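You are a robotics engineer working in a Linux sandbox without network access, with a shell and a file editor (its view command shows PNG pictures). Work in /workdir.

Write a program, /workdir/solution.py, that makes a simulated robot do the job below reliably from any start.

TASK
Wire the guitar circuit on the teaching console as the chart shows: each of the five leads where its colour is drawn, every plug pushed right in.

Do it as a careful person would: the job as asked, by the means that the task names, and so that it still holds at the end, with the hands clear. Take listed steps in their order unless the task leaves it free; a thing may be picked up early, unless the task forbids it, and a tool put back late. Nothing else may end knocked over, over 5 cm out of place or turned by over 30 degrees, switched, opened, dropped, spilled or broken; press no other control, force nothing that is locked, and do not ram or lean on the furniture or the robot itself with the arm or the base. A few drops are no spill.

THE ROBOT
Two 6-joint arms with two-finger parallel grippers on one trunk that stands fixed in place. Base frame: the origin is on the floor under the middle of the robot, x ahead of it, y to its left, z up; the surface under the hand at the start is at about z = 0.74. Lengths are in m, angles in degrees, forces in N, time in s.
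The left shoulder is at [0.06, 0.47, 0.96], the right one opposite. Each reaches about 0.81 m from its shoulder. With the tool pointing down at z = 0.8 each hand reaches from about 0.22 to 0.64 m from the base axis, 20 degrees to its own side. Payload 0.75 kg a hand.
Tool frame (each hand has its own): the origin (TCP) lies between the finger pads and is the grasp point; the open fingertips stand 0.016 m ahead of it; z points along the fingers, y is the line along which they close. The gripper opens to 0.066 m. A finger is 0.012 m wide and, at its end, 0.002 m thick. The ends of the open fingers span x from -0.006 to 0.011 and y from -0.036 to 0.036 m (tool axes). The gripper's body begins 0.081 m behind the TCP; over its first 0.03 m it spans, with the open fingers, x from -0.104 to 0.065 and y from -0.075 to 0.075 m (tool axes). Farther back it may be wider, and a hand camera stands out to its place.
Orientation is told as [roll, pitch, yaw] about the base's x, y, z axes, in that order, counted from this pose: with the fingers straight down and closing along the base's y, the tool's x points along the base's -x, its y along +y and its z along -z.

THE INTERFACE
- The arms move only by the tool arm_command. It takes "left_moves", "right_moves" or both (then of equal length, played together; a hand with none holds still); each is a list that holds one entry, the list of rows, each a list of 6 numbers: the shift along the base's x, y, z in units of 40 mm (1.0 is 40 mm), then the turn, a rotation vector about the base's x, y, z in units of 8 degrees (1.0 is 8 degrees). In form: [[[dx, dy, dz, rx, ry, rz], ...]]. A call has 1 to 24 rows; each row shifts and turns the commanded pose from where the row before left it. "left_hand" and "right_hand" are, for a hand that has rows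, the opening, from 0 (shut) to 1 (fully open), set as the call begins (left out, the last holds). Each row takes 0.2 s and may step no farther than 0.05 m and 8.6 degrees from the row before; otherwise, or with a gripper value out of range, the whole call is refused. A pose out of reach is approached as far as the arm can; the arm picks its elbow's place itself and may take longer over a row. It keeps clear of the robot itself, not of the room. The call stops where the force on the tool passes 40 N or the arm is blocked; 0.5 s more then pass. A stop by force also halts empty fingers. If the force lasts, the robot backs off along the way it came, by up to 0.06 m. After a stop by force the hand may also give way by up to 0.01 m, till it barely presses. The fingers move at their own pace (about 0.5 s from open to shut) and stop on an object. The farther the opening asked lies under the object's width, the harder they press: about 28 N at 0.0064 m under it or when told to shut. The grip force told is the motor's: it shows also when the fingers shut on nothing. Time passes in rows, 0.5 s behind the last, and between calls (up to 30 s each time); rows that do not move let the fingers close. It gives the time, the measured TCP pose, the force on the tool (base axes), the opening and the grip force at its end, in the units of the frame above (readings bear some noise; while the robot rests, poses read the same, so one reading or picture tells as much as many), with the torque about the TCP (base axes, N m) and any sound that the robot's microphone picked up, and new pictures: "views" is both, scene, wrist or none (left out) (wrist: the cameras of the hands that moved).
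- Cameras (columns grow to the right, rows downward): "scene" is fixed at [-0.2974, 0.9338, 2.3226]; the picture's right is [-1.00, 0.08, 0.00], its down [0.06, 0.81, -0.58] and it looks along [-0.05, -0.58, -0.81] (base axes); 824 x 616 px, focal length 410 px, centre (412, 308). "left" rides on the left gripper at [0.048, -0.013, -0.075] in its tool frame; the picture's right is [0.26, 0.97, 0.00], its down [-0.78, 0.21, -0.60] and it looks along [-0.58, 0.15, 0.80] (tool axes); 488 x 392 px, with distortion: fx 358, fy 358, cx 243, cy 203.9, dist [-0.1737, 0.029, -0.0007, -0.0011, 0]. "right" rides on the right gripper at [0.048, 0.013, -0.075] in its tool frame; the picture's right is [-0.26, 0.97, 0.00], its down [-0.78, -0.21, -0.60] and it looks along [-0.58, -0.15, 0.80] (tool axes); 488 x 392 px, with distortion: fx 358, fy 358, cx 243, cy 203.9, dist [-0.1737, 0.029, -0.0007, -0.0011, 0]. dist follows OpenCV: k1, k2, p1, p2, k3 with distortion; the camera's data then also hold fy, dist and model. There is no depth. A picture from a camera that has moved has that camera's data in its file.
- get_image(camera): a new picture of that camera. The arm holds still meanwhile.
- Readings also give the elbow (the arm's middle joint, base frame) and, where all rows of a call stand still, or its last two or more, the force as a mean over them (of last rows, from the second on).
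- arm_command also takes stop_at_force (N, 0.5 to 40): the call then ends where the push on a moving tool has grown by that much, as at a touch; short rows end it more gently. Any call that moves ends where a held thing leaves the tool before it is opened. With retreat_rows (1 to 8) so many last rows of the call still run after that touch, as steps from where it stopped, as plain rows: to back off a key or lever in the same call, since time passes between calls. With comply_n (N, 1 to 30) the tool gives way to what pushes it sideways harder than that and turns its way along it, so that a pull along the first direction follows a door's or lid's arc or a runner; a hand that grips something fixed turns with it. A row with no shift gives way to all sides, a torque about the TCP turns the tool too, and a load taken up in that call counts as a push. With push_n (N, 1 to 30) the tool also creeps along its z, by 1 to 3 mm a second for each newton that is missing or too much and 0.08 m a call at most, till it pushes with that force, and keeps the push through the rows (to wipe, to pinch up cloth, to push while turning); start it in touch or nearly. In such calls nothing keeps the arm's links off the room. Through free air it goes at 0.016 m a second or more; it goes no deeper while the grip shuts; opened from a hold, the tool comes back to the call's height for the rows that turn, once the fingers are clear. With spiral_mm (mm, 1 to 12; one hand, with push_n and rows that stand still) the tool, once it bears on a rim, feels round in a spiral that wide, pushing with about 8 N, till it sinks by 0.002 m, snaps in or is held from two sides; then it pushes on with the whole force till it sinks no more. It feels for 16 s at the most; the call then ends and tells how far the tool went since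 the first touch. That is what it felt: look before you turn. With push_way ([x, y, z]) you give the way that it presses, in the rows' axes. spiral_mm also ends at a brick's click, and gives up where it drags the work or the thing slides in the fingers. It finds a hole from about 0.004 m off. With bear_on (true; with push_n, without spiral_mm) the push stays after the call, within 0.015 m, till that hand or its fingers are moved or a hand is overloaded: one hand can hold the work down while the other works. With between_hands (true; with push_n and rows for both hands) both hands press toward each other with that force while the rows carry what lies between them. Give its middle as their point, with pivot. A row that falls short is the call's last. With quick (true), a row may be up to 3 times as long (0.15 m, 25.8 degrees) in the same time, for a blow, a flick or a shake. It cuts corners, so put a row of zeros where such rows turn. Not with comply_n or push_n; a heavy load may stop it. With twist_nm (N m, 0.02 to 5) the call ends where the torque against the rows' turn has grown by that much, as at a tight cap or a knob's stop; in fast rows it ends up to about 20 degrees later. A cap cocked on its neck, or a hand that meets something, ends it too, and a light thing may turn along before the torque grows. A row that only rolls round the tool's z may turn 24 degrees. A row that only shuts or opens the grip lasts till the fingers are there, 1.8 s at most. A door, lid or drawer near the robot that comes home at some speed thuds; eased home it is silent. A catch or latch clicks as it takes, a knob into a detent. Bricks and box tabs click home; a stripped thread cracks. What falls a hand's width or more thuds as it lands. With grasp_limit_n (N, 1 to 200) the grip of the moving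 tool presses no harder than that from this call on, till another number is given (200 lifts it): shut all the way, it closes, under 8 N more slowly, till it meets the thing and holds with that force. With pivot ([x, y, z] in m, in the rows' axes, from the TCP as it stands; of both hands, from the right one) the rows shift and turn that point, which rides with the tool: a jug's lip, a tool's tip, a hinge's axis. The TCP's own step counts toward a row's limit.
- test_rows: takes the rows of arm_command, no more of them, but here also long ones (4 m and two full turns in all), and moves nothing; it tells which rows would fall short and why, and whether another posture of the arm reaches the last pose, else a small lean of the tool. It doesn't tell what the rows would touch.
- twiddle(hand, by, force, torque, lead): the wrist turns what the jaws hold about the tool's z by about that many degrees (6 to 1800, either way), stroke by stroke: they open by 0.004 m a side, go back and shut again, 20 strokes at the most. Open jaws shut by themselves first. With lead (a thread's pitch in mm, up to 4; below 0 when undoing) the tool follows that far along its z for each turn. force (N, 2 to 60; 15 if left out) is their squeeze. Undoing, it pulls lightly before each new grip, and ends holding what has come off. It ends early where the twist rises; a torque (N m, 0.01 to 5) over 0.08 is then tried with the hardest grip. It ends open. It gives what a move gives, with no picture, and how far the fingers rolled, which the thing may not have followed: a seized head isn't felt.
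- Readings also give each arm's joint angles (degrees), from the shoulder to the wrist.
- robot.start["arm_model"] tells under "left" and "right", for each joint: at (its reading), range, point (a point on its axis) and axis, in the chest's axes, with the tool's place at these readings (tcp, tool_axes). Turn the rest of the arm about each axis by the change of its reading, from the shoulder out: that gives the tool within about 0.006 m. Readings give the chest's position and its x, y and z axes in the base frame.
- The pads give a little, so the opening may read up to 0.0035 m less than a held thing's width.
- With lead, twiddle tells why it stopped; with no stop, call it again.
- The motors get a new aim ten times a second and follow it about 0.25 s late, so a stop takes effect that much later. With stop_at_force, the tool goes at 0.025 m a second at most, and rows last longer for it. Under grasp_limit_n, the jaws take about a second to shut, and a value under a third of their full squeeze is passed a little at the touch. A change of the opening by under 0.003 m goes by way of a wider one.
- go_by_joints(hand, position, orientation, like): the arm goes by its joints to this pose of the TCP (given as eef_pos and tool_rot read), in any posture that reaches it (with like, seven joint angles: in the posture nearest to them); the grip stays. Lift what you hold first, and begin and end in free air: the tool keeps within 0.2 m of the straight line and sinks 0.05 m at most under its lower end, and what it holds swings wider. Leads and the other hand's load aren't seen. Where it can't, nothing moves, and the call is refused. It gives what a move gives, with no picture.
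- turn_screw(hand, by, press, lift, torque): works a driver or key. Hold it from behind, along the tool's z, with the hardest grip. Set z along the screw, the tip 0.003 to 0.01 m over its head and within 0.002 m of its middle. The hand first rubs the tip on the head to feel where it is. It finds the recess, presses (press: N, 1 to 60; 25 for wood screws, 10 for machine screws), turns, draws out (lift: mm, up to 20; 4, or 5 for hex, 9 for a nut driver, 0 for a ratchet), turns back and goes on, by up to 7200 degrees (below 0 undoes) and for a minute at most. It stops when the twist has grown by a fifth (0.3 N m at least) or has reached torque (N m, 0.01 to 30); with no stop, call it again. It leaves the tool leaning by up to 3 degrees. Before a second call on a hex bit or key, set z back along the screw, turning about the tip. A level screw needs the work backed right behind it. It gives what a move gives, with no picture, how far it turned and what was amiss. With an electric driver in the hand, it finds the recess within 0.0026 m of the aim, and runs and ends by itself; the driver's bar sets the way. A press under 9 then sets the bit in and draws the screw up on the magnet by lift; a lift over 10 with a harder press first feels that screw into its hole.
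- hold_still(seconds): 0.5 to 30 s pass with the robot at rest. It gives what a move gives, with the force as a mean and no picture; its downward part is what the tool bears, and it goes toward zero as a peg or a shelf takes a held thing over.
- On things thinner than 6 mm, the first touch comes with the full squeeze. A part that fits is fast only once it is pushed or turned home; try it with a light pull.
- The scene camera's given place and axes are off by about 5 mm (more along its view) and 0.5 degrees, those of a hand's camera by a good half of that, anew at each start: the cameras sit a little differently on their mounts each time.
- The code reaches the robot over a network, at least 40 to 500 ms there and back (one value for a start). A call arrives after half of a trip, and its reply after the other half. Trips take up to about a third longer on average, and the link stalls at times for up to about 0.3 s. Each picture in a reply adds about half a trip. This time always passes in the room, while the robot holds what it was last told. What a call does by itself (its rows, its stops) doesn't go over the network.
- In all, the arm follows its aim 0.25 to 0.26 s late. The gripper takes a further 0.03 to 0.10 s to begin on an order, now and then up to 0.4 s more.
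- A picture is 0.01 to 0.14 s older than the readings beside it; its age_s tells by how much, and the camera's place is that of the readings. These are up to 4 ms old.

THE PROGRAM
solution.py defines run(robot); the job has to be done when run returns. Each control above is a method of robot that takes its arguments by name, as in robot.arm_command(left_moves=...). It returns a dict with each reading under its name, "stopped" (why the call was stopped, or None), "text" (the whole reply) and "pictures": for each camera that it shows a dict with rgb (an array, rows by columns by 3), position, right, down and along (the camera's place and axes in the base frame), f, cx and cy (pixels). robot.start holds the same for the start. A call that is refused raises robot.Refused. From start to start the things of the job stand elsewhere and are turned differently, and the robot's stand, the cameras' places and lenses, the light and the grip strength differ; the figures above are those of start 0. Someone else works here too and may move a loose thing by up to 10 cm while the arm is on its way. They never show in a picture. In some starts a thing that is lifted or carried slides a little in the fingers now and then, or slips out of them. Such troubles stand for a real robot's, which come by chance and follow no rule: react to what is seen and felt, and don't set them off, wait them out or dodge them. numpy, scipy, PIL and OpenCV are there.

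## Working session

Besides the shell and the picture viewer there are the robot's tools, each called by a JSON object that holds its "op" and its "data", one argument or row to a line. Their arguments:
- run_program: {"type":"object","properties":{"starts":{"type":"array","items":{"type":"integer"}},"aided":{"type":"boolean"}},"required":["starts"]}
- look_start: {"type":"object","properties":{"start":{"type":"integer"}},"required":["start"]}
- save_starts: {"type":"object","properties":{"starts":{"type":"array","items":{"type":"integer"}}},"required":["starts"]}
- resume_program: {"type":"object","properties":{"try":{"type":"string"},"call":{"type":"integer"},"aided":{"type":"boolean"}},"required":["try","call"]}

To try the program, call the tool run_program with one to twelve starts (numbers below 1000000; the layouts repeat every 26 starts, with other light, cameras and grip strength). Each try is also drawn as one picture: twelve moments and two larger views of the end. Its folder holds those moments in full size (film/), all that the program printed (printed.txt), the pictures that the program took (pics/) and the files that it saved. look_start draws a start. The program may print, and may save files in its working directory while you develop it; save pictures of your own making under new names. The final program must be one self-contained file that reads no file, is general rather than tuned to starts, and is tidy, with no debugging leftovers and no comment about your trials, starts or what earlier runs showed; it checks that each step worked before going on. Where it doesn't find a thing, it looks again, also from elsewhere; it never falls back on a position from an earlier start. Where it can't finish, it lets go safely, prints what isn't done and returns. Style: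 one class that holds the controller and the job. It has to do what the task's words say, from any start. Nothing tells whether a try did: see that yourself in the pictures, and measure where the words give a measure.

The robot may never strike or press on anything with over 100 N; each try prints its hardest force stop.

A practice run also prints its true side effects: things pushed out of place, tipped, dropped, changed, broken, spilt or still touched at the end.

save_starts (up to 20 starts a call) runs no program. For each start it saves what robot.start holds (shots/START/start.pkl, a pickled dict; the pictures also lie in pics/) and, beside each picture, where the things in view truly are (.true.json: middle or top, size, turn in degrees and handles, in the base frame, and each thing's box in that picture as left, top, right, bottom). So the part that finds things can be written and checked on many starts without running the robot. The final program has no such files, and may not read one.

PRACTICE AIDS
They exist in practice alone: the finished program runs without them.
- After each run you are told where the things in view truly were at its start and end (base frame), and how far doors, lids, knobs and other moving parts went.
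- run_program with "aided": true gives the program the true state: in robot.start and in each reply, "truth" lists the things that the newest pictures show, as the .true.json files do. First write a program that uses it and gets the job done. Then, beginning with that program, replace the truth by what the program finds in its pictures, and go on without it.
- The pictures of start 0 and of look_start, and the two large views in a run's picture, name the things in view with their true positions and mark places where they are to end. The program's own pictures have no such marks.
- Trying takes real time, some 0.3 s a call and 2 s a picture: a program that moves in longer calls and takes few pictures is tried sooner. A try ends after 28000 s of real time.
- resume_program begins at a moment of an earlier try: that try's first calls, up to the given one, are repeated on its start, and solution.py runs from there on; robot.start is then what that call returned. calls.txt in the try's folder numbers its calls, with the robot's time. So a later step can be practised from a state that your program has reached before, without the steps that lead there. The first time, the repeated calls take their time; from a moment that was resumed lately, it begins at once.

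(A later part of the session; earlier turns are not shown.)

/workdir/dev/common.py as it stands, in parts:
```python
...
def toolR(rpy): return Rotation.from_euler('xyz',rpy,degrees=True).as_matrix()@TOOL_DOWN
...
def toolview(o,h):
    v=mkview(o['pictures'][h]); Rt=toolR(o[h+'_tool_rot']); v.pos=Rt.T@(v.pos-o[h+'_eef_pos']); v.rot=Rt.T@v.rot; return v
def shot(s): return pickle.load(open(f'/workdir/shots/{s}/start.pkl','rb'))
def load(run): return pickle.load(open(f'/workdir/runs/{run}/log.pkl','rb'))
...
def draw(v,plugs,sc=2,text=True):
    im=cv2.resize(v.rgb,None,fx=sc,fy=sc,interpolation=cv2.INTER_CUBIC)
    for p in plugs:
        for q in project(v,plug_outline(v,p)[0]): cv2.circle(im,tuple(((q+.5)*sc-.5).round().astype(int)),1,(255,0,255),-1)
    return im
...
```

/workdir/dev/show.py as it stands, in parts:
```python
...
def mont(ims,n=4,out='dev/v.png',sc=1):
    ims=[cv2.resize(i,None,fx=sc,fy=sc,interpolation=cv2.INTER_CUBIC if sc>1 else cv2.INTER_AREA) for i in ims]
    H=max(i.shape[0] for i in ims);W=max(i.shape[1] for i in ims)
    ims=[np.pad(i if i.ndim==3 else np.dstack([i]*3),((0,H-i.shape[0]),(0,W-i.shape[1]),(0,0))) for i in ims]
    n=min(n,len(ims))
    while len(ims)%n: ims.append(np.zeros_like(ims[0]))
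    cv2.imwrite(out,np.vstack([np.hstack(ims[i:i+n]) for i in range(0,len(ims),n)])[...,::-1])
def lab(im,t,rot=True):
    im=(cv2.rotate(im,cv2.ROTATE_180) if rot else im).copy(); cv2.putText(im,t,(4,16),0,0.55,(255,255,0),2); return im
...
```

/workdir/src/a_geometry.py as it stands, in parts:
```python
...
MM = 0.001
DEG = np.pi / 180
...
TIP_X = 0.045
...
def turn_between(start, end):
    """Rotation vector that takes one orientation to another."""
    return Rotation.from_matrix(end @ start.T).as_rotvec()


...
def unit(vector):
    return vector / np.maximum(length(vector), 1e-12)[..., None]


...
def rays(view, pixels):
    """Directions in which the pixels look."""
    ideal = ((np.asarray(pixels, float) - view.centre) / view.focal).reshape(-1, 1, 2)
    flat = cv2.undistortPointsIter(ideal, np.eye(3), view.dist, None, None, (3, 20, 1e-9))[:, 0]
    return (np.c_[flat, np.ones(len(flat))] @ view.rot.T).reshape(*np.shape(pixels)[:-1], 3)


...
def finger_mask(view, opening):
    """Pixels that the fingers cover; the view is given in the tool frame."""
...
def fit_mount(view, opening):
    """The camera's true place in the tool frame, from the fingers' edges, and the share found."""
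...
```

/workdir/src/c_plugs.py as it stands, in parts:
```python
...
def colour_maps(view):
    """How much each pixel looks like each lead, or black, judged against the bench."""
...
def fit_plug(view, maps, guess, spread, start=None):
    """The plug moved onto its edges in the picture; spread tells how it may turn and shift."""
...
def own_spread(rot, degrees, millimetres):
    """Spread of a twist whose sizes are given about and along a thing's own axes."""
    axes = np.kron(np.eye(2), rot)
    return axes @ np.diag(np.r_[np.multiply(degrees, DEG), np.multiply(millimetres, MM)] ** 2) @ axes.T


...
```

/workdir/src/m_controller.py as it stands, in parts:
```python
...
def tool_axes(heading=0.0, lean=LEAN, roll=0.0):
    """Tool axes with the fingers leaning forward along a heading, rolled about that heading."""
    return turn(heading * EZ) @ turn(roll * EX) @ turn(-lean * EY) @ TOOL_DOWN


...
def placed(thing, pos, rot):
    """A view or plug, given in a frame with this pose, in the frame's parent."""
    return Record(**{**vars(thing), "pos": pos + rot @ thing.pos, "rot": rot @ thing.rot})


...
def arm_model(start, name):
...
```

```bash
cd /workdir; cat src/d_chart.py dev/e4.py dev/e3.py dev/lib1.py dev/r1.py dev/show.py; ls runs; cat runs/013*/printed.txt | tail -60
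```

```text
# ---------------------------------------------------------------- the chart

def straightened(view):
    """The picture free of lens distortion, and the pixels of it that show the room."""
    rows, cols = np.mgrid[-40:view.rgb.shape[0] + 40, -60:view.rgb.shape[1] + 60]
    ways = np.dstack([(np.dstack([cols, rows]) - view.centre) / view.focal, np.ones(rows.shape)])
    pixels = project(view, view.pos + ways @ view.rot.T)
    return (sample(view.rgb.astype(np.float32), pixels),
            sample((~view.hidden).astype(np.float32), pixels) > 0.99)


def chart_strips(view, rgb, in_sight):
    """Corners of the long dark strips in a picture, clockwise from the top left as the room stands."""
    logs = log_colours(blur(rgb, 0.7))
    paper = blur(cv2.dilate(blur(logs[..., 2], 3), np.ones((61, 61), np.uint8)), 5)
    lit = in_sight & (logs[..., 2] > paper - 0.2)
    tint = length(logs[..., :2] - np.median(logs[lit, :2], axis=0))
    dark = ((logs[..., 2] < paper - 0.5) & (tint < 0.5) & in_sight).astype(np.uint8)
    dark = cv2.morphologyEx(dark, cv2.MORPH_OPEN, disc(1))
    for gap in (3, 4, 2):
        solid = cv2.morphologyEx(dark, cv2.MORPH_CLOSE, disc(gap))
        holes, _ = ndimage.label(solid == 0)
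        solid[np.bincount(holes.ravel())[holes] < 250] = 1
        for size in (4, 6):
            thick = cv2.morphologyEx(solid, cv2.MORPH_OPEN, disc(size))
            for outline in cv2.findContours(thick, cv2.RETR_EXTERNAL, cv2.CHAIN_APPROX_NONE)[0]:
                sides = sorted(cv2.minAreaRect(outline)[1])
                if sides[1] > 130 and 3 * sides[0] < sides[1] < 9 * sides[0]:
                    corners = cv2.approxPolyN(cv2.convexHull(outline).astype(np.float32), 4).reshape(4, 2)
                    left, up = ((corners - corners.mean(0)) @ view.rot[1:, :2].T).T
                    yield corners[np.argsort(-np.arctan2(up, -left))]


def read_chart(view):
    """For each colour the two sockets that the chart joins with it; None if it cannot be read."""
    rgb, in_sight = straightened(view)
    cell = 30
    flat = np.float32([[0, 0], [10, 0], [10, 2], [0, 2]]) * cell
    for corners in chart_strips(view, rgb, in_sight):
        warp = cv2.getPerspectiveTransform(corners, flat)
        drawn = cv2.warpPerspective(rgb, warp, (10 * cell, 3 * cell))
        # Each drawn lead leaves the strip's lower edge straight under its socket.
        band = np.median(log_colours(drawn[2 * cell + 3:2 * cell + 10]), axis=0)
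        band -= np.median(band, axis=0)
        colours = [line_colour(band[i * cell + 4:(i + 1) * cell - 4]) for i in range(10)]
        if all(colours.count(colour) == 2 for colour in TINTS):
            return {colour: [i for i, each in enumerate(colours) if each == colour] for colour in TINTS}
    return None


def line_colour(profile):
    """The colour of the line that crosses a stretch of paper, given as log colours against it."""
    tint = profile[length(profile[:, :2]).argmax(), :2]
    if length(tint) < 0.17:
        return "white" if profile[:, 2].min() < -0.06 else None
    return max(TINTS.keys() - {"white"},
               key=lambda colour: unit(np.subtract(TINTS[colour], TINTS["white"])) @ tint)
def plug(x,name='white plug',near=None):
    ts=[t for t in x.o.get('truth',[]) if t['name']==name]
    if not ts: return None
    return min(ts,key=lambda t:np.linalg.norm(np.array(t['centre'])-x.a['right'].p))
def tr(x):
    t=plug(x); print('     T',t and (t['centre'],t['yaw'],t['tilt'],t['foot_top_z'])); return t
def run(robot):
    x=X(robot); h='right'; a=x.a[h]
    def raw(**k):
        o=robot.arm_command(views='wrist',**k); x.read(o); x.log.append(dict(tag='push',h=h,o=dict(o)))
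        print(o['time'],a.p,o['right_tool_rot'],a.F,o['right_moment'],o['right_width'],[l for l in o['text'].split('\n') if not l.startswith(('time','left_','right_','chest','left joints','right joints'))]); tr(x)
    try:
        F0=np.array([-8.5,-9.5,0.7]); R=a.R.copy()
        for i in range(14):
            dF=a.F-F0; w=np.degrees(lg(R@a.R.T))
            raw(right_moves=[[[ (2 if dF[0]>-24 else 0)/40,0.35*dF[1]/40,0.6*dF[2]/40,*(w*0.8/8)],[0]*6]])
        o=robot.get_image(camera='left'); x.log.append(dict(tag='side',h='left',o=dict(o)))
    finally: x.save()
def plug(x,name='white plug',near=None):
    ts=[t for t in x.o.get('truth',[]) if t['name']==name]
    if not ts: return None
    return min(ts,key=lambda t:np.linalg.norm(np.array(t['centre'])-x.a['right'].p))
def tr(x):
    t=plug(x); print('     T',t and (t['centre'],t['yaw'],t['tilt'],t['foot_top_z'])); return t
def run(robot):
    x=X(robot); h='right'; a=x.a[h]
    def raw(**k):
        o=robot.arm_command(views='wrist',**k); x.read(o); x.log.append(dict(tag='push',h=h,o=dict(o)))
        print(o['time'],a.p,o['right_tool_rot'],a.F,o['right_moment'],o['right_width'],[l for l in o['text'].split('\n') if not l.startswith(('time','left_','right_','chest','left joints','right joints'))]); tr(x)
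    try:
        raw(right_moves=[[[0]*6]*4],push_n=12,push_way=[1,0,0],spiral_mm=4)
        raw(right_moves=[[[0]*6]*4],push_n=20,push_way=[1,0,0],comply_n=2)
        raw(right_moves=[[[0]*6]*4],push_n=28,push_way=[1,0,0],comply_n=2)
        o=robot.get_image(camera='left'); x.log.append(dict(tag='side',h='left',o=dict(o)))
    finally: x.save()
import numpy as np, pickle, os, cv2
from types import SimpleNamespace as NS
from scipy.spatial.transform import Rotation as Rot
R0=np.diag([-1.,1,-1])
def toolR(rpy): return Rot.from_euler('xyz',rpy,degrees=True).as_matrix()@R0
def rv(v): return Rot.from_rotvec(v).as_matrix()
def lg(R): return Rot.from_matrix(R).as_rotvec()
PLAY=np.radians([0.16,1.2,0.43,0.16,0.28,0.17])
class X:
    def __init__(s,robot):
        s.r=robot; s.log=[]; s.a={}
        st=robot.start
        M=st.get('arm_model') or pickle.load(open('/workdir/dev/am.pkl','rb'))
        for h in('left','right'):
            a=s.a[h]=NS(h=h,K=Kin(M[h],np.array(st['chest position'])))
        s.read(st)
        for a in s.a.values():
            a.cp,a.cR,a.qc=a.p.copy(),a.R.copy(),a.q.copy(); a.hi=PLAY.copy(); a.lo=-PLAY.copy()
    def read(s,o):
        s.o=o
        for h,a in s.a.items():
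            a.p=np.array(o[h+'_eef_pos']); a.R=toolR(o[h+'_tool_rot']); a.F=np.array(o[h+'_force'])
            a.q=a.K.ik(a.p,a.R,np.radians(np.array(o[h+'_joint angles'])[a.K.k]))[0]
    def go(s,h,p=None,rpy=None,grip=None,step=0.03,rstep=6,views='none',still=0,tag='',R=None,learn=True,quiet=False,**kw):
        a=s.a[h]; p=a.p if p is None else np.array(p,float)
        if R is None: R=a.R if rpy is None else toolR(rpy)
        d=p-a.p; w=lg(R@a.R.T)
        n=min(int(max(1,np.ceil(np.linalg.norm(d)/step),np.ceil(np.degrees(np.linalg.norm(w))/rstep))),20-still)
        q=a.q.copy(); rows=[]; cp,cR=a.cp,a.cR; lag=a.qc-a.q; way=np.zeros(6)
        for i in range(1,n+1):
            qn,ok=a.K.ik(a.p+d*i/n,rv(w*i/n)@a.R,q)
            if not ok: print('UNREACH',tag,p); return None
            dq=qn-q; k=np.clip(dq*n/np.radians(0.08),-1,1)
            lag=np.where(k>0,lag+(a.hi-lag)*k,lag+(lag-a.lo)*k); way=dq*n; q=qn
            pp,RR,_=a.K.fk(q+lag); dd=pp-cp; ww=lg(RR@cR.T)
            m=int(max(1,np.ceil(np.linalg.norm(dd)/0.048),np.ceil(np.degrees(np.linalg.norm(ww))/8.3)))
            rows+=[list(np.r_[dd/0.04,np.degrees(ww)/8]/m)]*m; cp,cR=pp,RR
        args={h+'_moves':[rows+[[0]*6]*still],'views':views}; args.update(kw)
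        if grip is not None: args[h+'_hand']=grip
        q0=a.q.copy(); o=s.r.arm_command(**args); s.read(o); a.cp,a.cR,a.qc=cp,cR,q+lag
        if o['stopped'] or 'out of reach' in o['text']:
            print('   RESET',o['stopped'],[l for l in o['text'].split('\n') if 'reach' in l]); a.qc=a.q+lag; a.cp,a.cR,_=a.K.fk(a.qc)
        elif learn:
            obs=a.qc-a.q; mv=a.q-q0; up=(way>0)&(mv>np.radians(0.1)); dn=(way<0)&(mv<-np.radians(0.1))
            e=np.where(up|(obs>a.hi),obs-a.hi,np.where(dn|(obs<a.lo),obs-a.lo,0)); a.hi+=0.6*e; a.lo+=0.6*e
        s.log.append(dict(tag=tag,h=h,o=dict(o),cp=cp,cR=cR,p=p,R=R,qc=a.qc.copy(),q=a.q.copy(),hi=a.hi.copy()))
        extra=[l for l in o['text'].split('\n') if not l.startswith(('time','left_','right_','chest','left joints','right joints'))]
        if not quiet: print(len(s.log)-1,tag,h[0],'p',a.p,'err',((a.p-p)*1000).round(1),'r',np.degrees(lg(a.R@R.T)).round(1),'F',a.F,'w',o[h+'_width'],extra or '')
        return o
    def save(s): pickle.dump(s.log,open('log.pkl','wb'))
from common import *
W={'red':[0,2],'yellow':[1,3],'blue':[4,7],'green':[5,8],'white':[6,9]}
SV=pickle.load(open('sv.pkl','rb')); ALL={}
for s in range(26):
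    v=SV[s,'left'][0]; st=shot(s); d=mkview(st['pictures']['left']); o=on_level(d,project(v,SOCKETS[2])[None],.773)[0]-SOCKETS[2]; org=np.r_[np.round((o[:2]+.01)/.05)*.05-.01,.74]; org[0]=.488 if s in(1,4) else .538
    T={}
    for f in glob.glob(f'../shots/{s}/pics/*.true.json'):
        for c,p,hd,t in tplugs(json.load(open(f))['things'],org): T[c,round(p[1],3)]=(p,(hd+45+1e-3)%90-45 if abs(hd)>50 else hd)
    out=[]; ALL[s]=(org,[])
    for c in W:
        ps=sorted([(k[1],*x) for k,x in T.items() if k[0]==c],key=lambda z:-z[0])
        for (y,p,hd),k in zip(ps,W[c]):
            ALL[s][1].append(lying_plug(c,*(p-turn(hd*DEG*EZ)[:,0]*.011)[:2],hd*DEG))
            if len(ps)<2: continue
            best=[]
            for h,sd in SIDE.items():
                sh=np.array(st['arm_model'][h]['point'][1])+st['chest position']
                dist=lambda pos,R:length(org+pos-.2*R[:,2]-sh)
                a=dist(p-turn(hd*DEG*EZ)[:,0]*.014+[0,0,.0125],tool_axes(hd*DEG)); b=dist(SOCKETS[k]+[-.016,0,.012],tool_axes(0,LEAN,-sd*35*DEG))
                best.append((max(a,b),h[0],a,b))
            b=min(best)
            if b[0]>.555: out.append(f'{c}{k} {b[1]} {b[2]:.3f} {b[3]:.3f}')
    print(s,org[:2],len(T),out)
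pickle.dump(ALL,open('all.pkl','wb'))
m=arm_model(st,'left'); print([length(m.points[2]-m.points[1]),length(m.points[4]-m.points[2]),(m.pos-m.points[4])@m.rot[:,2]*1e3],m.points)
import pickle,cv2,numpy as np,sys
def mont(ims,n=4,out='dev/v.png',sc=1):
    ims=[cv2.resize(i,None,fx=sc,fy=sc,interpolation=cv2.INTER_CUBIC if sc>1 else cv2.INTER_AREA) for i in ims]
    H=max(i.shape[0] for i in ims);W=max(i.shape[1] for i in ims)
    ims=[np.pad(i if i.ndim==3 else np.dstack([i]*3),((0,H-i.shape[0]),(0,W-i.shape[1]),(0,0))) for i in ims]
    n=min(n,len(ims))
    while len(ims)%n: ims.append(np.zeros_like(ims[0]))
    cv2.imwrite(out,np.vstack([np.hstack(ims[i:i+n]) for i in range(0,len(ims),n)])[...,::-1])
def lab(im,t,rot=True):
    im=(cv2.rotate(im,cv2.ROTATE_180) if rot else im).copy(); cv2.putText(im,t,(4,16),0,0.55,(255,255,0),2); return im
if __name__=='__main__':
    L=pickle.load(open(sys.argv[1]+'/log.pkl','rb')); L=L['log'] if isinstance(L,dict) else L
    idx=eval(sys.argv[2]) if len(sys.argv)>2 else range(len(L))
    ims=[]
    for i in idx:
        for c,p in (L[i]['o'].get('pictures') or {}).items():
            if c!='scene': ims.append(lab(p['rgb'],f"{i} {c} {L[i]['tag']}"))
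    mont(ims,int(sys.argv[3]) if len(sys.argv)>3 else 4,sc=float(sys.argv[4]) if len(sys.argv)>4 else 1)
002_start1
004_start0
005_start0
006_start0
006_start1
007_start11
008_start11
009_start0
010_start0
011_start0
012_start0
013_start0
014_start0
014_start11
015_start1
015_start12
015_start13
015_start14
015_start2
015_start3
015_start4
015_start5
015_start6
015_start7
015_start8
015_start9
25.5 [ 0.5089 -0.0378  0.7865] [-0.2, -24.2, 0.4] [-10.6  -9.6   3.7] [0.09, -0.19, -0.03] 0.0119 []
     T ([0.523, -0.043, 0.772], -89.0, 89, [0.765, 0.779])
26.6 [ 0.509  -0.0378  0.7867] [-0.3, -23.9, 0.4] [-15.2 -13.1   2.9] [0.09, -0.14, -0.06] 0.0119 []
     T ([0.523, -0.043, 0.772], -89.0, 89, [0.765, 0.78])
27.6 [ 0.5091 -0.038   0.7867] [-0.3, -23.8, 0.7] [-14.4 -10.9   2.7] [0.09, -0.14, -0.03] 0.0119 []
     T ([0.523, -0.043, 0.773], -89.0, 89, [0.765, 0.78])
28.7 [ 0.5094 -0.0379  0.7869] [-0.5, -23.8, 0.6] [-16.5 -12.2   0.9] [0.15, -0.01, -0.06] 0.0119 []
     T ([0.524, -0.043, 0.773], -89.0, 89, [0.765, 0.78])
29.7 [ 0.5102 -0.0375  0.7868] [-0.3, -24.0, 0.2] [-9.5 -2.   0.7] [-0.15, 0.32, -0.19] 0.0119 []
     T ([0.525, -0.043, 0.772], -90.0, 89, [0.765, 0.779])
30.7 [ 0.5115 -0.0373  0.7866] [-0.2, -24.1, 0.1] [-18.7 -13.9   3.2] [-0.06, 0.17, -0.18] 0.0119 []
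     T ([0.525, -0.043, 0.772], -90.0, 89, [0.765, 0.779])
31.7 [ 0.5117 -0.0373  0.7865] [-0.2, -24.1, 0.1] [-17.9 -12.6   1.6] [-0.09, 0.13, -0.15] 0.0119 []
     T ([0.526, -0.043, 0.772], -90.0, 89, [0.765, 0.779])
32.7 [ 0.5133 -0.0374  0.7865] [-0.3, -24.2, 0.5] [-15.4 -10.8   0.4] [-0.16, 0.2, -0.16] 0.0119 []
     T ([0.527, -0.043, 0.772], -90.0, 89, [0.765, 0.779])
33.7 [ 0.514  -0.0378  0.7865] [-0.4, -24.3, 0.8] [-17.9 -11.3   0.8] [-0.21, 0.17, -0.14] 0.0119 []
     T ([0.528, -0.043, 0.772], -89.0, 89, [0.765, 0.779])
34.8 [ 0.5159 -0.0376  0.7866] [-0.1, -24.3, 0.6] [-18.7 -10.5   1. ] [-0.25, 0.22, -0.13] 0.0119 []
     T ([0.53, -0.043, 0.772], -89.0, 90, [0.765, 0.779])
35.8 [ 0.5185 -0.0377  0.7864] [0.1, -24.5, 0.2] [-19.7 -13.   -0.1] [0.14, 0.08, 0.0] 0.0119 []
     T ([0.533, -0.043, 0.772], -90.0, 90, [0.765, 0.779])
36.8 [ 0.5202 -0.0377  0.7864] [0.1, -24.6, 0.2] [-18.8 -11.4   0.5] [0.0, 0.06, -0.02] 0.0119 ['heard: snap']
     T ([0.535, -0.043, 0.772], -90.0, 90, [0.765, 0.779])
37.8 [ 0.522  -0.0374  0.7863] [-0.3, -24.3, 0.1] [-22.4 -14.    1.5] [0.07, -0.1, 0.03] 0.0119 []
     T ([0.536, -0.043, 0.772], -90.0, 89, [0.765, 0.779])
38.8 [ 0.522  -0.0375  0.7863] [-0.2, -24.1, 0.1] [-22.1 -13.4   0.8] [0.07, -0.14, -0.04] 0.0119 []
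     T ([0.536, -0.043, 0.772], -90.0, 89, [0.765, 0.779])
```

View /workdir/start0/pics/000_scene.png

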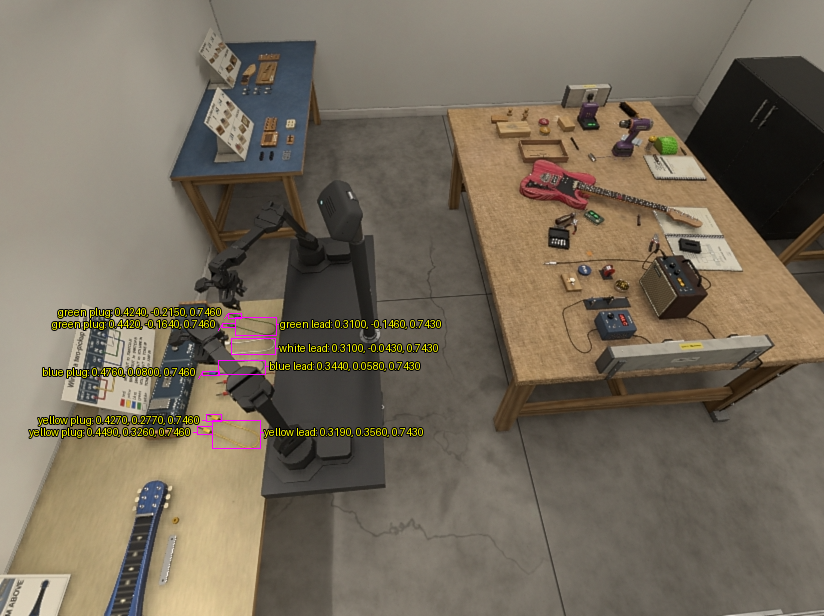

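```bash
cd /workdir; python3 dev/show.py runs/015_start5 "range(6)" 2 1.3 && cp dev/v.png dev/v1.png; python3 - <<'E'
import pickle
for r in ('009_start0','010_start0','011_start0'):
    L=pickle.load(open(f'/workdir/runs/{r}/log.pkl','rb'))
    print(r,[(i,e['tag'],list(e['o'].get('pictures') or {})) for i,e in enumerate(L)])
E
cat runs/009_start0/printed.txt | cut -c1-220
```

```text
009_start0 [(0, '', []), (1, '', []), (2, '', []), (3, '', []), (4, '', []), (5, 'shut', ['right']), (6, 'other', []), (7, 'lift', ['right']), (8, 'near', ['right']), (9, 'near', ['right']), (10, 'near', ['right']), (11, 'near', ['right']), (12, 'side', ['left'])]
010_start0 [(0, '', []), (1, '', []), (2, '', []), (3, '', []), (4, '', []), (5, 'shut', ['right']), (6, 'other', []), (7, 'lift', ['right']), (8, 'near', ['right']), (9, 'near', ['right']), (10, 'near', ['right']), (11, 'near', ['right']), (12, 'near', ['right']), (13, 'push', ['right']), (14, 'push', ['right']), (15, 'push', ['right']), (16, 'push', ['right']), (17, 'push', ['right']), (18, 'push', ['right']), (19, 'push', ['right']), (20, 'push', ['right']), (21, 'push', ['right']), (22, 'push', ['right']), (23, 'push', ['right']), (24, 'push', ['right']), (25, 'push', ['right']), (26, 'push', ['right']), (27, 'side', ['left'])]
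011_start0 [(0, '', []), (1, '', []), (2, '', []), (3, '', []), (4, '', []), (5, 'shut', ['right']), (6, 'other', []), (7, 'lift', ['right']), (8, 'near', ['right']), (9, 'near', ['right']), (10, 'near', ['right']), (11, 'near', ['right']), (12, 'push', ['right']), (13, 'push', ['right']), (14, 'push', ['right']), (15, 'push', ['right']), (16, 'push', ['right']), (17, 'push', ['right']), (18, 'push', ['right']), (19, 'push', ['right']), (20, 'push', ['right']), (21, 'push', ['right']), (22, 'push', ['right']), (23, 'side', ['left'])]
4  r p [ 0.4274 -0.0659  0.7604] err [ 0.4  0.1 -0.6] r [ 0.3 -0.1  0. ] F [-5.9 -8.6  4.4] w 0.0357 
5 shut r p [ 0.4273 -0.0648  0.7603] err [-0.1  1.1 -0.1] r [0.2 0.  0.1] F [-2.1 -3.8  1.8] w 0.012 
     T ([0.443, -0.07, 0.747], -85.0, 89, [0.739, 0.754])
7 lift r p [ 0.4377 -0.0517  0.7863] err [-2.3 -1.7 -3.7] r [-0.2  0.1  0.2] F [-5.6 -8.4  1.4] w 0.012 
     T ([0.453, -0.058, 0.772], -89.0, 89, [0.765, 0.78])
8 near r p [ 0.4593 -0.038   0.7844] err [-0.4 -1.8 -2.9] r [0.1 0.2 0. ] F [-5.8 -9.6  0.6] w 0.012 
     T ([0.474, -0.044, 0.77], -90.0, 88, [0.763, 0.778])
9 near r p [ 0.4744 -0.0367  0.7861] err [-0.9 -0.2 -1.3] r [0. 0. 0.] F [-6.9 -9.4  0.9] w 0.012 
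     T ([0.489, -0.042, 0.772], -90.0, 88, [0.764, 0.78])
10 near r p [ 0.4828 -0.0365  0.7861] err [-0.6  0.7 -1. ] r [0. 0. 0.] F [ -8.2 -10.6   0.9] w 0.012 
     T ([0.497, -0.042, 0.772], -90.0, 88, [0.764, 0.779])
11 near r p [ 0.4876 -0.0351  0.7861] err [-1.2  1.9 -1. ] r [0. 0. 0.] F [ -7.7 -10.1   0.7] w 0.0119 
     T ([0.502, -0.041, 0.772], -90.0, 88, [0.764, 0.779])
```

```bash
cd /workdir; python3 dev/show.py runs/010_start0 "[5,7,9,11,14,20]" 3 1.2
```

```text
(no output)
```

View /workdir/dev/v1.png

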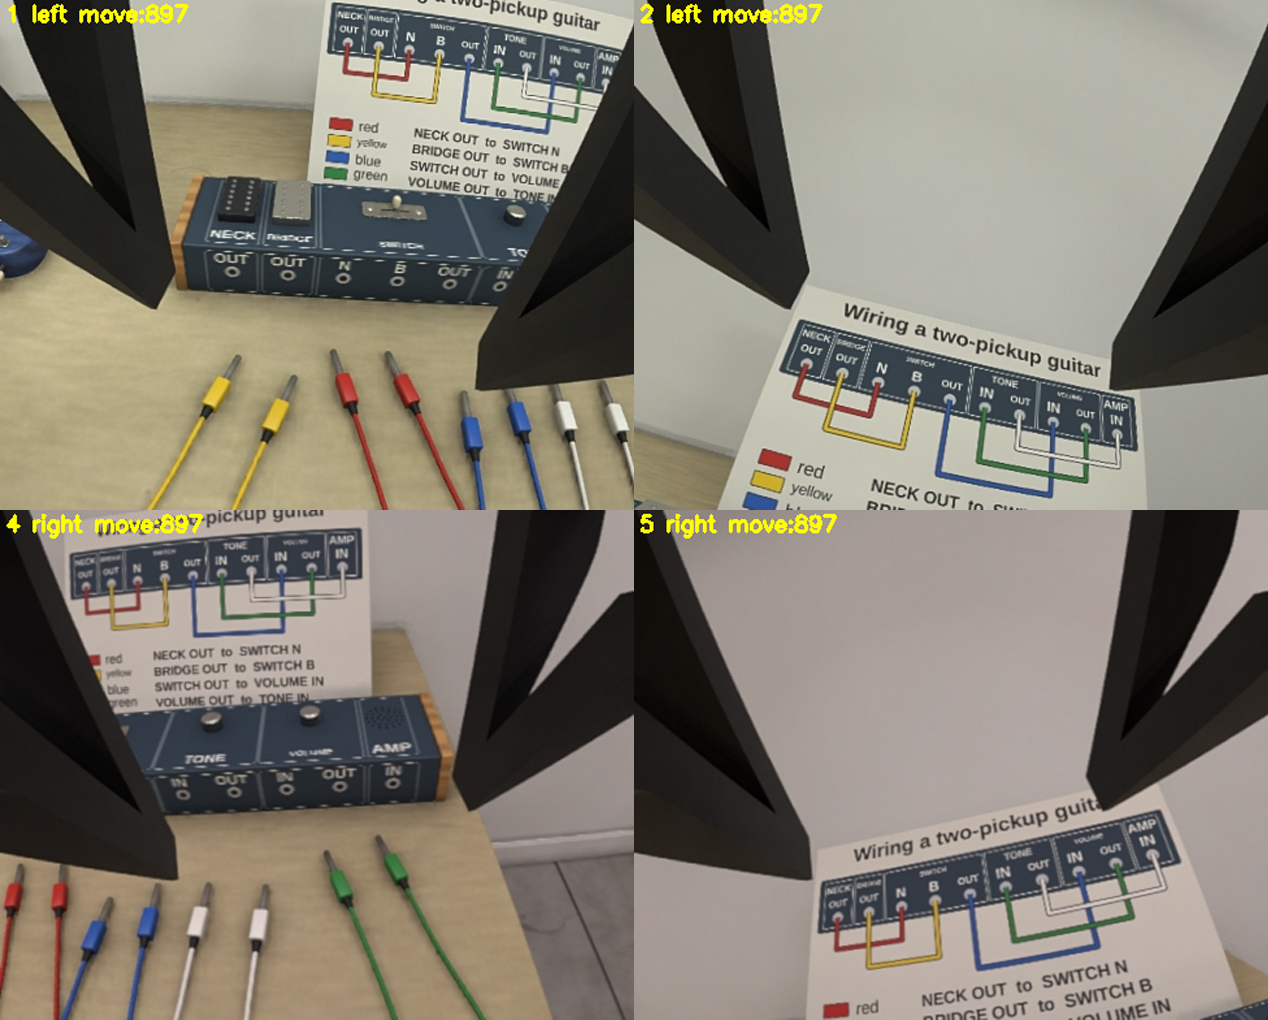

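View /workdir/dev/v.png

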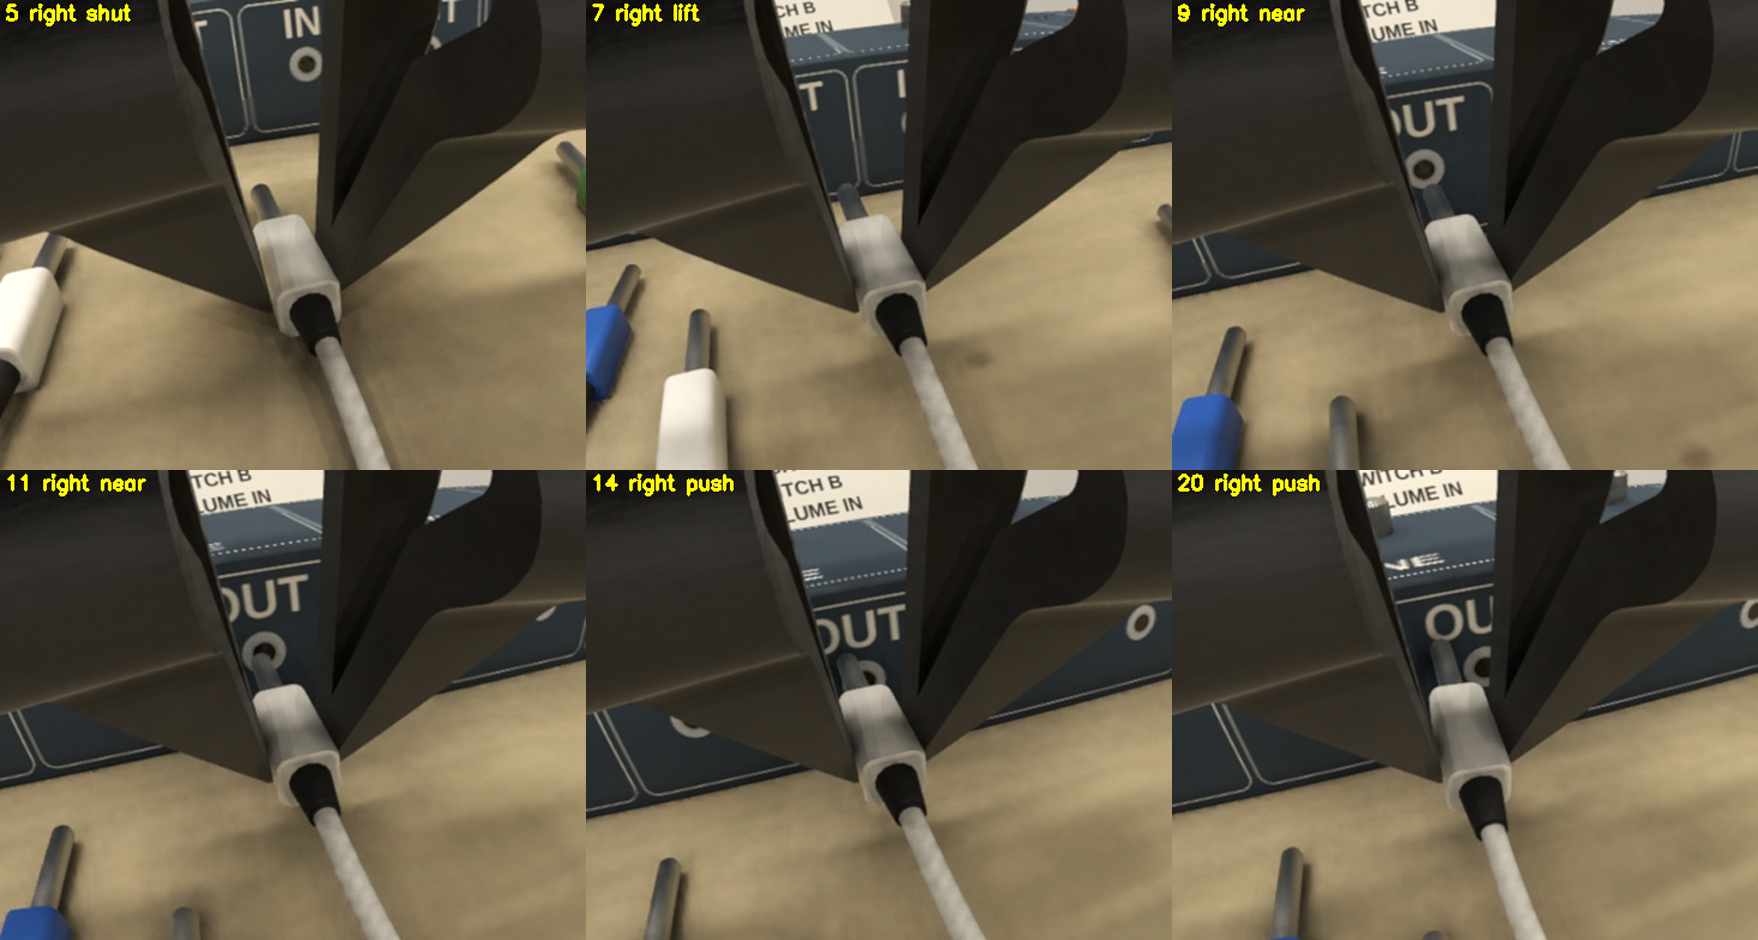

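```bash
cd /workdir/dev; cat > h1.py <<'E'
from common import *
L=pickle.load(open('../runs/011_start0/log.pkl','rb')); st=shot(0)
v0=toolview(st,'right'); pos,share=fit_mount(v0,st['right_width']); print(v0.pos*1e3,pos*1e3,share)
ims=[]
for i in (5,7,9,11,14,20):
    o=L[i]['o']; v=toolview(o,'right'); v.pos=pos; v.hidden=finger_mask(v,o['right_width'])
    vw=placed(v,np.array(o['right_eef_pos'])-[.538,-.01+.05*0,.74],toolR(o['right_tool_rot']))
    maps=colour_maps(vw)
    R=tool_axes(0,27*DEG).T
    g=Record(colour='white',pos=R@np.array([.004,0,-.0125]),rot=R)
    p=fit_plug(v,maps,g,own_spread(g.rot,(2,4,.7),(3,.3,2)))
    p2=fit_plug(v,maps,g,own_spread(g.rot,(2,4,.7),(3,.3,2)),p)
    for p in (p,p2): print(i,R.T@p.pos*1e3,R.T@turn_between(R,p.rot)/DEG,np.array([p.barrel,p.sleeve,p.score]),np.sqrt(np.diag(p.spread))*[57,57,57,1e3,1e3,1e3], 'tip',R.T@(p.pos+TIP_X*p.rot[:,0])*1e3)
    v.rgb=v.rgb.copy(); v.rgb[v.hidden]+=np.uint8([0,30,0])
    ims.append(lab(draw(v,[p]),str(i)))
mont(ims,3,'v.png',.6)
m=arm_model(st,'left'); print(m.limits/DEG,m.q0/DEG,m.points,m.axes)
E
python3 h1.py
```

```text
[ 48.82  13.89 -74.84] [ 48.84  12.37 -69.1 ] 0.9117647058823529
5 [  3.35  -0.   -12.08] [-0.43 -7.57  0.24] [0.48 0.73 1.61] [1.31 0.71 0.49 0.37 0.11 0.61] tip [47.95  0.21 -6.15]
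5 [  3.32  -0.   -12.07] [-0.43 -7.55  0.25] [0.48 0.73 1.61] [1.31 0.71 0.49 0.37 0.11 0.61] tip [47.93  0.21 -6.16]
7 [  4.81  -0.28 -12.93] [-0.34 -8.33  0.21] [0.4  0.91 1.78] [1.36 0.71 0.5  0.38 0.12 0.63] tip [49.33 -0.1  -6.41]
7 [  4.8   -0.28 -12.92] [-0.36 -8.33  0.21] [0.4  0.91 1.78] [1.35 0.71 0.5  0.38 0.12 0.62] tip [49.32 -0.1  -6.4 ]
9 [  4.27  -0.19 -12.54] [ 0.17 -7.97  0.22] [0.4  0.9  1.71] [1.38 0.59 0.54 0.36 0.13 0.61] tip [48.83 -0.03 -6.3 ]
9 [  4.26  -0.18 -12.53] [ 0.15 -7.99  0.23] [0.4  0.9  1.71] [1.38 0.6  0.55 0.36 0.13 0.61] tip [48.82 -0.01 -6.28]
11 [  3.89  -0.19 -12.27] [ 0.33 -7.9   0.3 ] [0.4  0.89 1.71] [1.34 0.67 0.51 0.38 0.12 0.63] tip [48.47  0.02 -6.09]
11 [  3.74  -0.18 -12.2 ] [ 0.3  -7.74  0.29] [0.41 0.89 1.71] [1.35 0.65 0.51 0.37 0.12 0.61] tip [48.33  0.04 -6.13]
14 [  3.55  -0.23 -12.14] [-0.41 -7.74  0.06] [0.44 0.88 1.74] [1.35 0.48 0.53 0.34 0.12 0.59] tip [48.14 -0.17 -6.08]
14 [  3.55  -0.23 -12.13] [-0.43 -7.76  0.06] [0.44 0.88 1.74] [1.35 0.48 0.53 0.34 0.12 0.59] tip [48.14 -0.16 -6.06]
20 [  3.04  -0.13 -11.68] [  0.74 -12.13  -0.53] [0.46 0.84 1.8 ] [1.33 0.71 0.45 0.37 0.12 0.6 ] tip [47.04 -0.6  -2.23]
20 [  3.04  -0.13 -11.68] [  0.73 -12.12  -0.53] [0.46 0.84 1.8 ] [1.33 0.71 0.45 0.37 0.12 0.6 ] tip [47.03 -0.6  -2.23]
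[[-175.  175.]
 [-104.   70.]
 [   2.  178.]
 [-175.  175.]
 [-105.  126.]
 [-175.  175.]] [49.7   3.55 83.31  0.09 93.84 49.6 ] [[0.06 0.47 0.91]
 [0.06 0.47 0.96]
 [0.11 0.41 1.26]
 [0.24 0.26 1.27]
 [0.3  0.18 1.27]
 [0.3  0.18 1.17]] [[ 0.    0.   -1.  ]
 [ 0.76  0.65  0.  ]
 [ 0.76  0.65  0.  ]
 [-0.65  0.76 -0.05]
 [ 0.76  0.65 -0.  ]
 [ 0.01 -0.01  1.  ]]
```

View /workdir/dev/v.png

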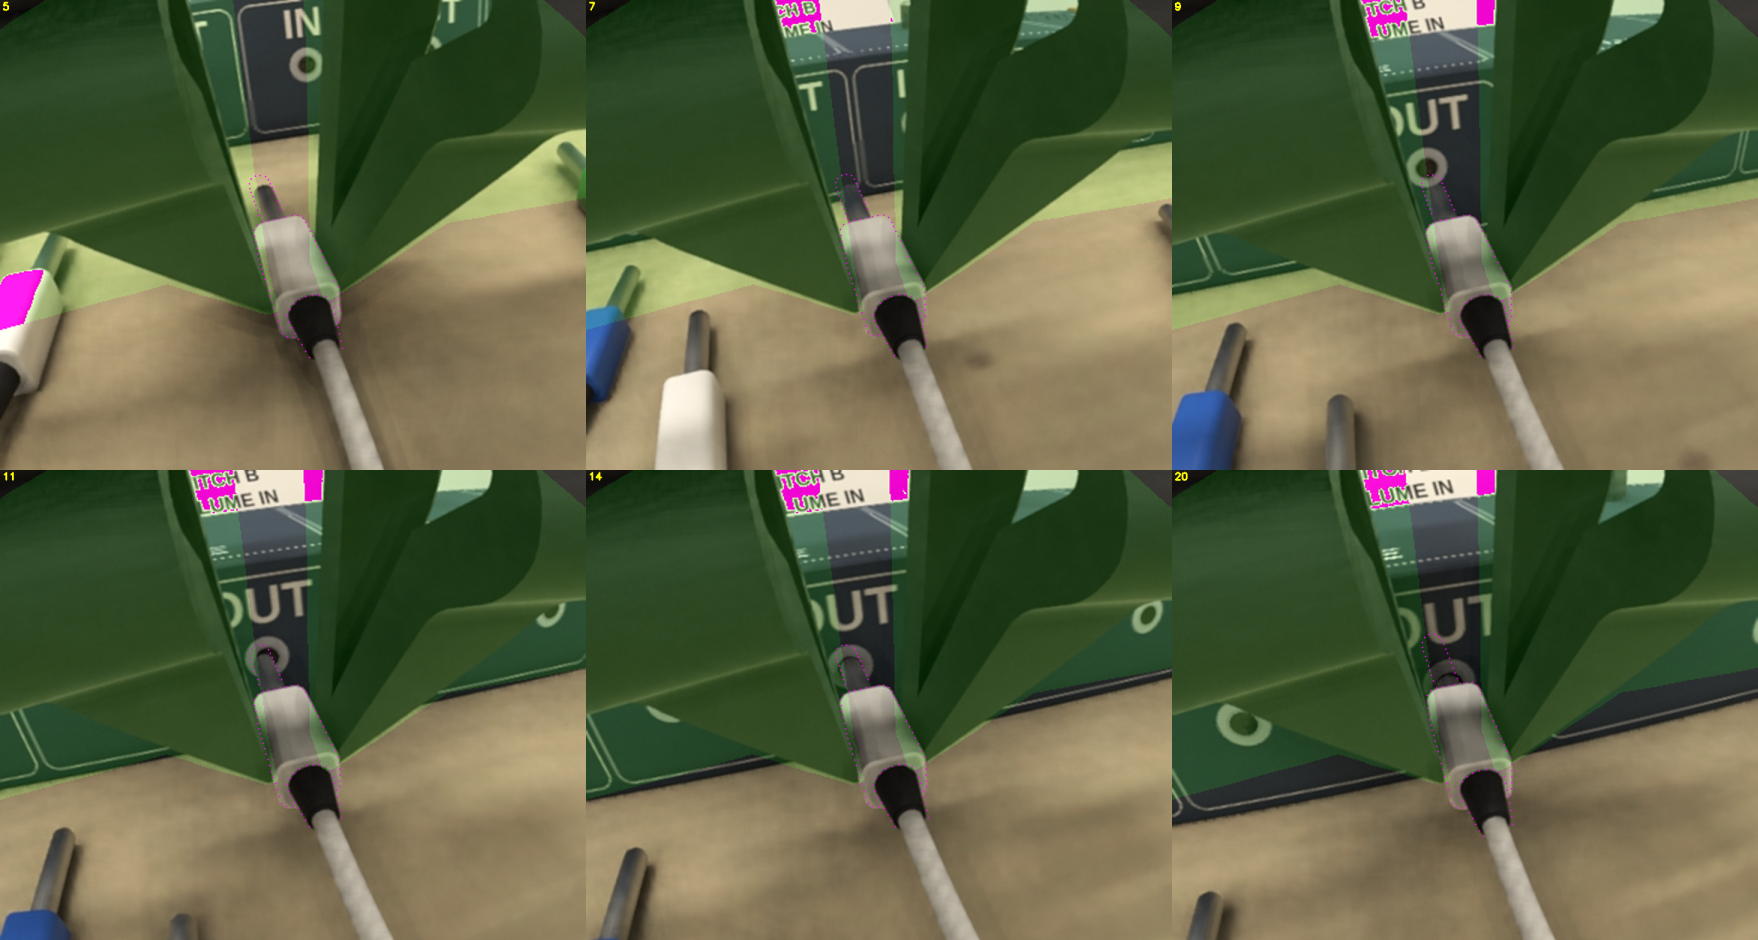

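```bash
cd /workdir/dev; cat > h2.py <<'E'
from common import *
L=pickle.load(open('../runs/011_start0/log.pkl','rb')); L5=pickle.load(open('../runs/005_start0/log.pkl','rb'))
print([(i,e['tag'],[(c,e['o'][c+'_width']) for c in (e['o'].get('pictures') or {}) if c!='scene']) for i,e in enumerate(L5)])
def g(im):
    im=(255*(im/255.)**.55).astype(np.uint8); im=cv2.resize(cv2.rotate(im,cv2.ROTATE_180),None,fx=2,fy=2,interpolation=cv2.INTER_CUBIC)
    return im
mont([g(L[5]['o']['pictures']['right']['rgb']),g(shot(0)['pictures']['right']['rgb'])],2,'v.png')
E
python3 h2.py
```

```text
[(0, 'l', [('left', 0.0659)]), (1, 'over', [('right', 0.0362)]), (2, 'over', [('right', 0.0362)]), (3, 'over', [('right', 0.0362)]), (4, 'touch', [('right', 0.0359)]), (5, 'still', []), (6, 'shut', [('right', 0.012)]), (7, 'lift', [('right', 0.012)]), (8, 'near', [('right', 0.012)]), (9, 'near', [('right', 0.012)]), (10, 'other', [('left', 0.0659)]), (11, 'other', [('left', 0.0659)]), (12, 'other', [('left', 0.0656)])]
```

View /workdir/dev/v.png

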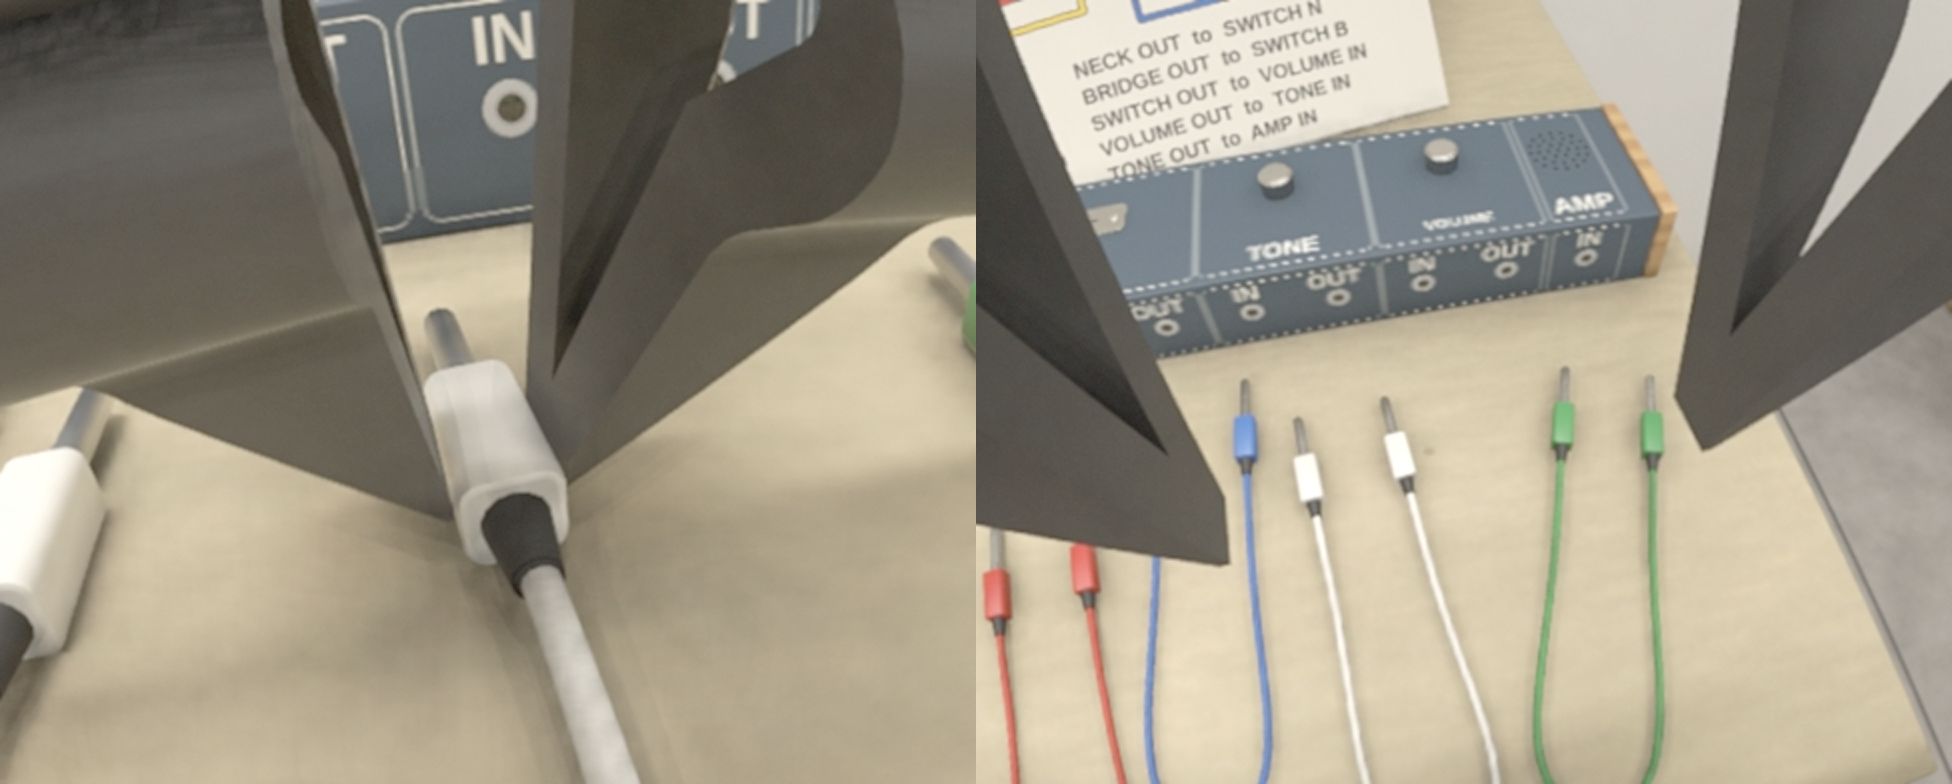

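```bash
cd /workdir/dev; cat > h3.py <<'E'
from common import *
from scipy.optimize import least_squares
L=pickle.load(open('../runs/011_start0/log.pkl','rb')); st=shot(0)
v=toolview(st,'right'); pos,share=fit_mount(v,st['right_width']); v.pos=pos
px=lambda p:np.array([487,391])-((np.array(p,float)+.5)/2-.5)
# (opening, side, pixels)
front=[(.012,1,[(428,410),(400,320),(380,235)]),(.012,-1,[(527,385),(532,220),(540,0)]),(.0659,1,[(247,497),(180,355),(27,0)]),(.0659,-1,[(699,397),(730,215),(766,0)])]
back=[(.012,1,[(452,520),(270,450),(85,386)]),(.012,-1,[(568,485),(750,350),(920,228)]),(.0659,1,[(252,565),(0,525)]),(.0659,-1,[(728,450),(976,288)])]
def res(p,data):
    out=[]
    for w,s,ps in data:
        a=(np.array([p[0],s*p[1],16.3])*MM+[0,s*w/2,0]); b=np.array([p[2],s*p[3],-30])*MM+[0,s*w/2,0]
        n=unit(np.cross(a-v.pos,b-v.pos)); out+=list(unit(rays(v,px(ps)))@n*358)
    return np.array(out)
for d,g in((front,[-1.6,0,-10,0]),(back,[8,1.5,18,23])):
    r=least_squares(res,g,args=(d,)); print(r.x,r.fun)
for s,p in((1,(85,386)),(-1,(920,228))):
    d=rays(v,px([p]))[0]; a=np.array([r.x[0],s*(r.x[1]+6),16.3])*MM; b=np.array([r.x[2],s*(r.x[3]+6),-30])*MM
    t=np.linalg.lstsq(np.c_[d,a-b],a-v.pos,rcond=None)[0]; print('heel',(v.pos+t[0]*d)*1e3-[0,s*6,0])
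for p in((350,130),(330,60),(312,0),(372,308),(0,405),(976,217)):
    d=rays(v,px([p]))[0]; print(p,[((v.pos+d*(z-v.pos[2])/d[2])*1e3) for z in(-.015,-.03,-.045)])
E
python3 h3.py
```

```text
[ -1.65   0.14 -17.34   4.17] [ 0.55 -1.12  0.19  0.6   0.44  1.31  0.23  1.95  1.39  0.66 -0.58  0.84]
[ 8.33  0.88 17.36 22.34] [-0.47  2.05 -0.63  1.18 -0.67  1.25 -0.11 -1.58 -0.41 -2.37]
heel [ 18.37  24.61 -34.77]
heel [ 18.45 -24.54 -34.5 ]
(350, 130) [array([-34.  ,   9.46, -15.  ]), array([-11.04,  10.27, -30.  ]), array([ 11.93,  11.07, -45.  ])]
(330, 60) [array([-53.83,  10.1 , -15.  ]), array([-25.36,  10.73, -30.  ]), array([  3.1 ,  11.36, -45.  ])]
(312, 0) [array([-76.64,  11.03, -15.  ]), array([-41.85,  11.4 , -30.  ]), array([ -7.07,  11.77, -45.  ])]
(372, 308) [array([ -1.6 ,  11.38, -15.  ]), array([ 12.38,  11.66, -30.  ]), array([ 26.36,  11.93, -45.  ])]
(0, 405) [array([  0.85,  50.42, -15.  ]), array([ 14.15,  39.87, -30.  ]), array([ 27.46,  29.32, -45.  ])]
(976, 217) [array([  1.05, -64.63, -15.  ]), array([ 14.3 , -43.29, -30.  ]), array([ 27.55, -21.94, -45.  ])]
```

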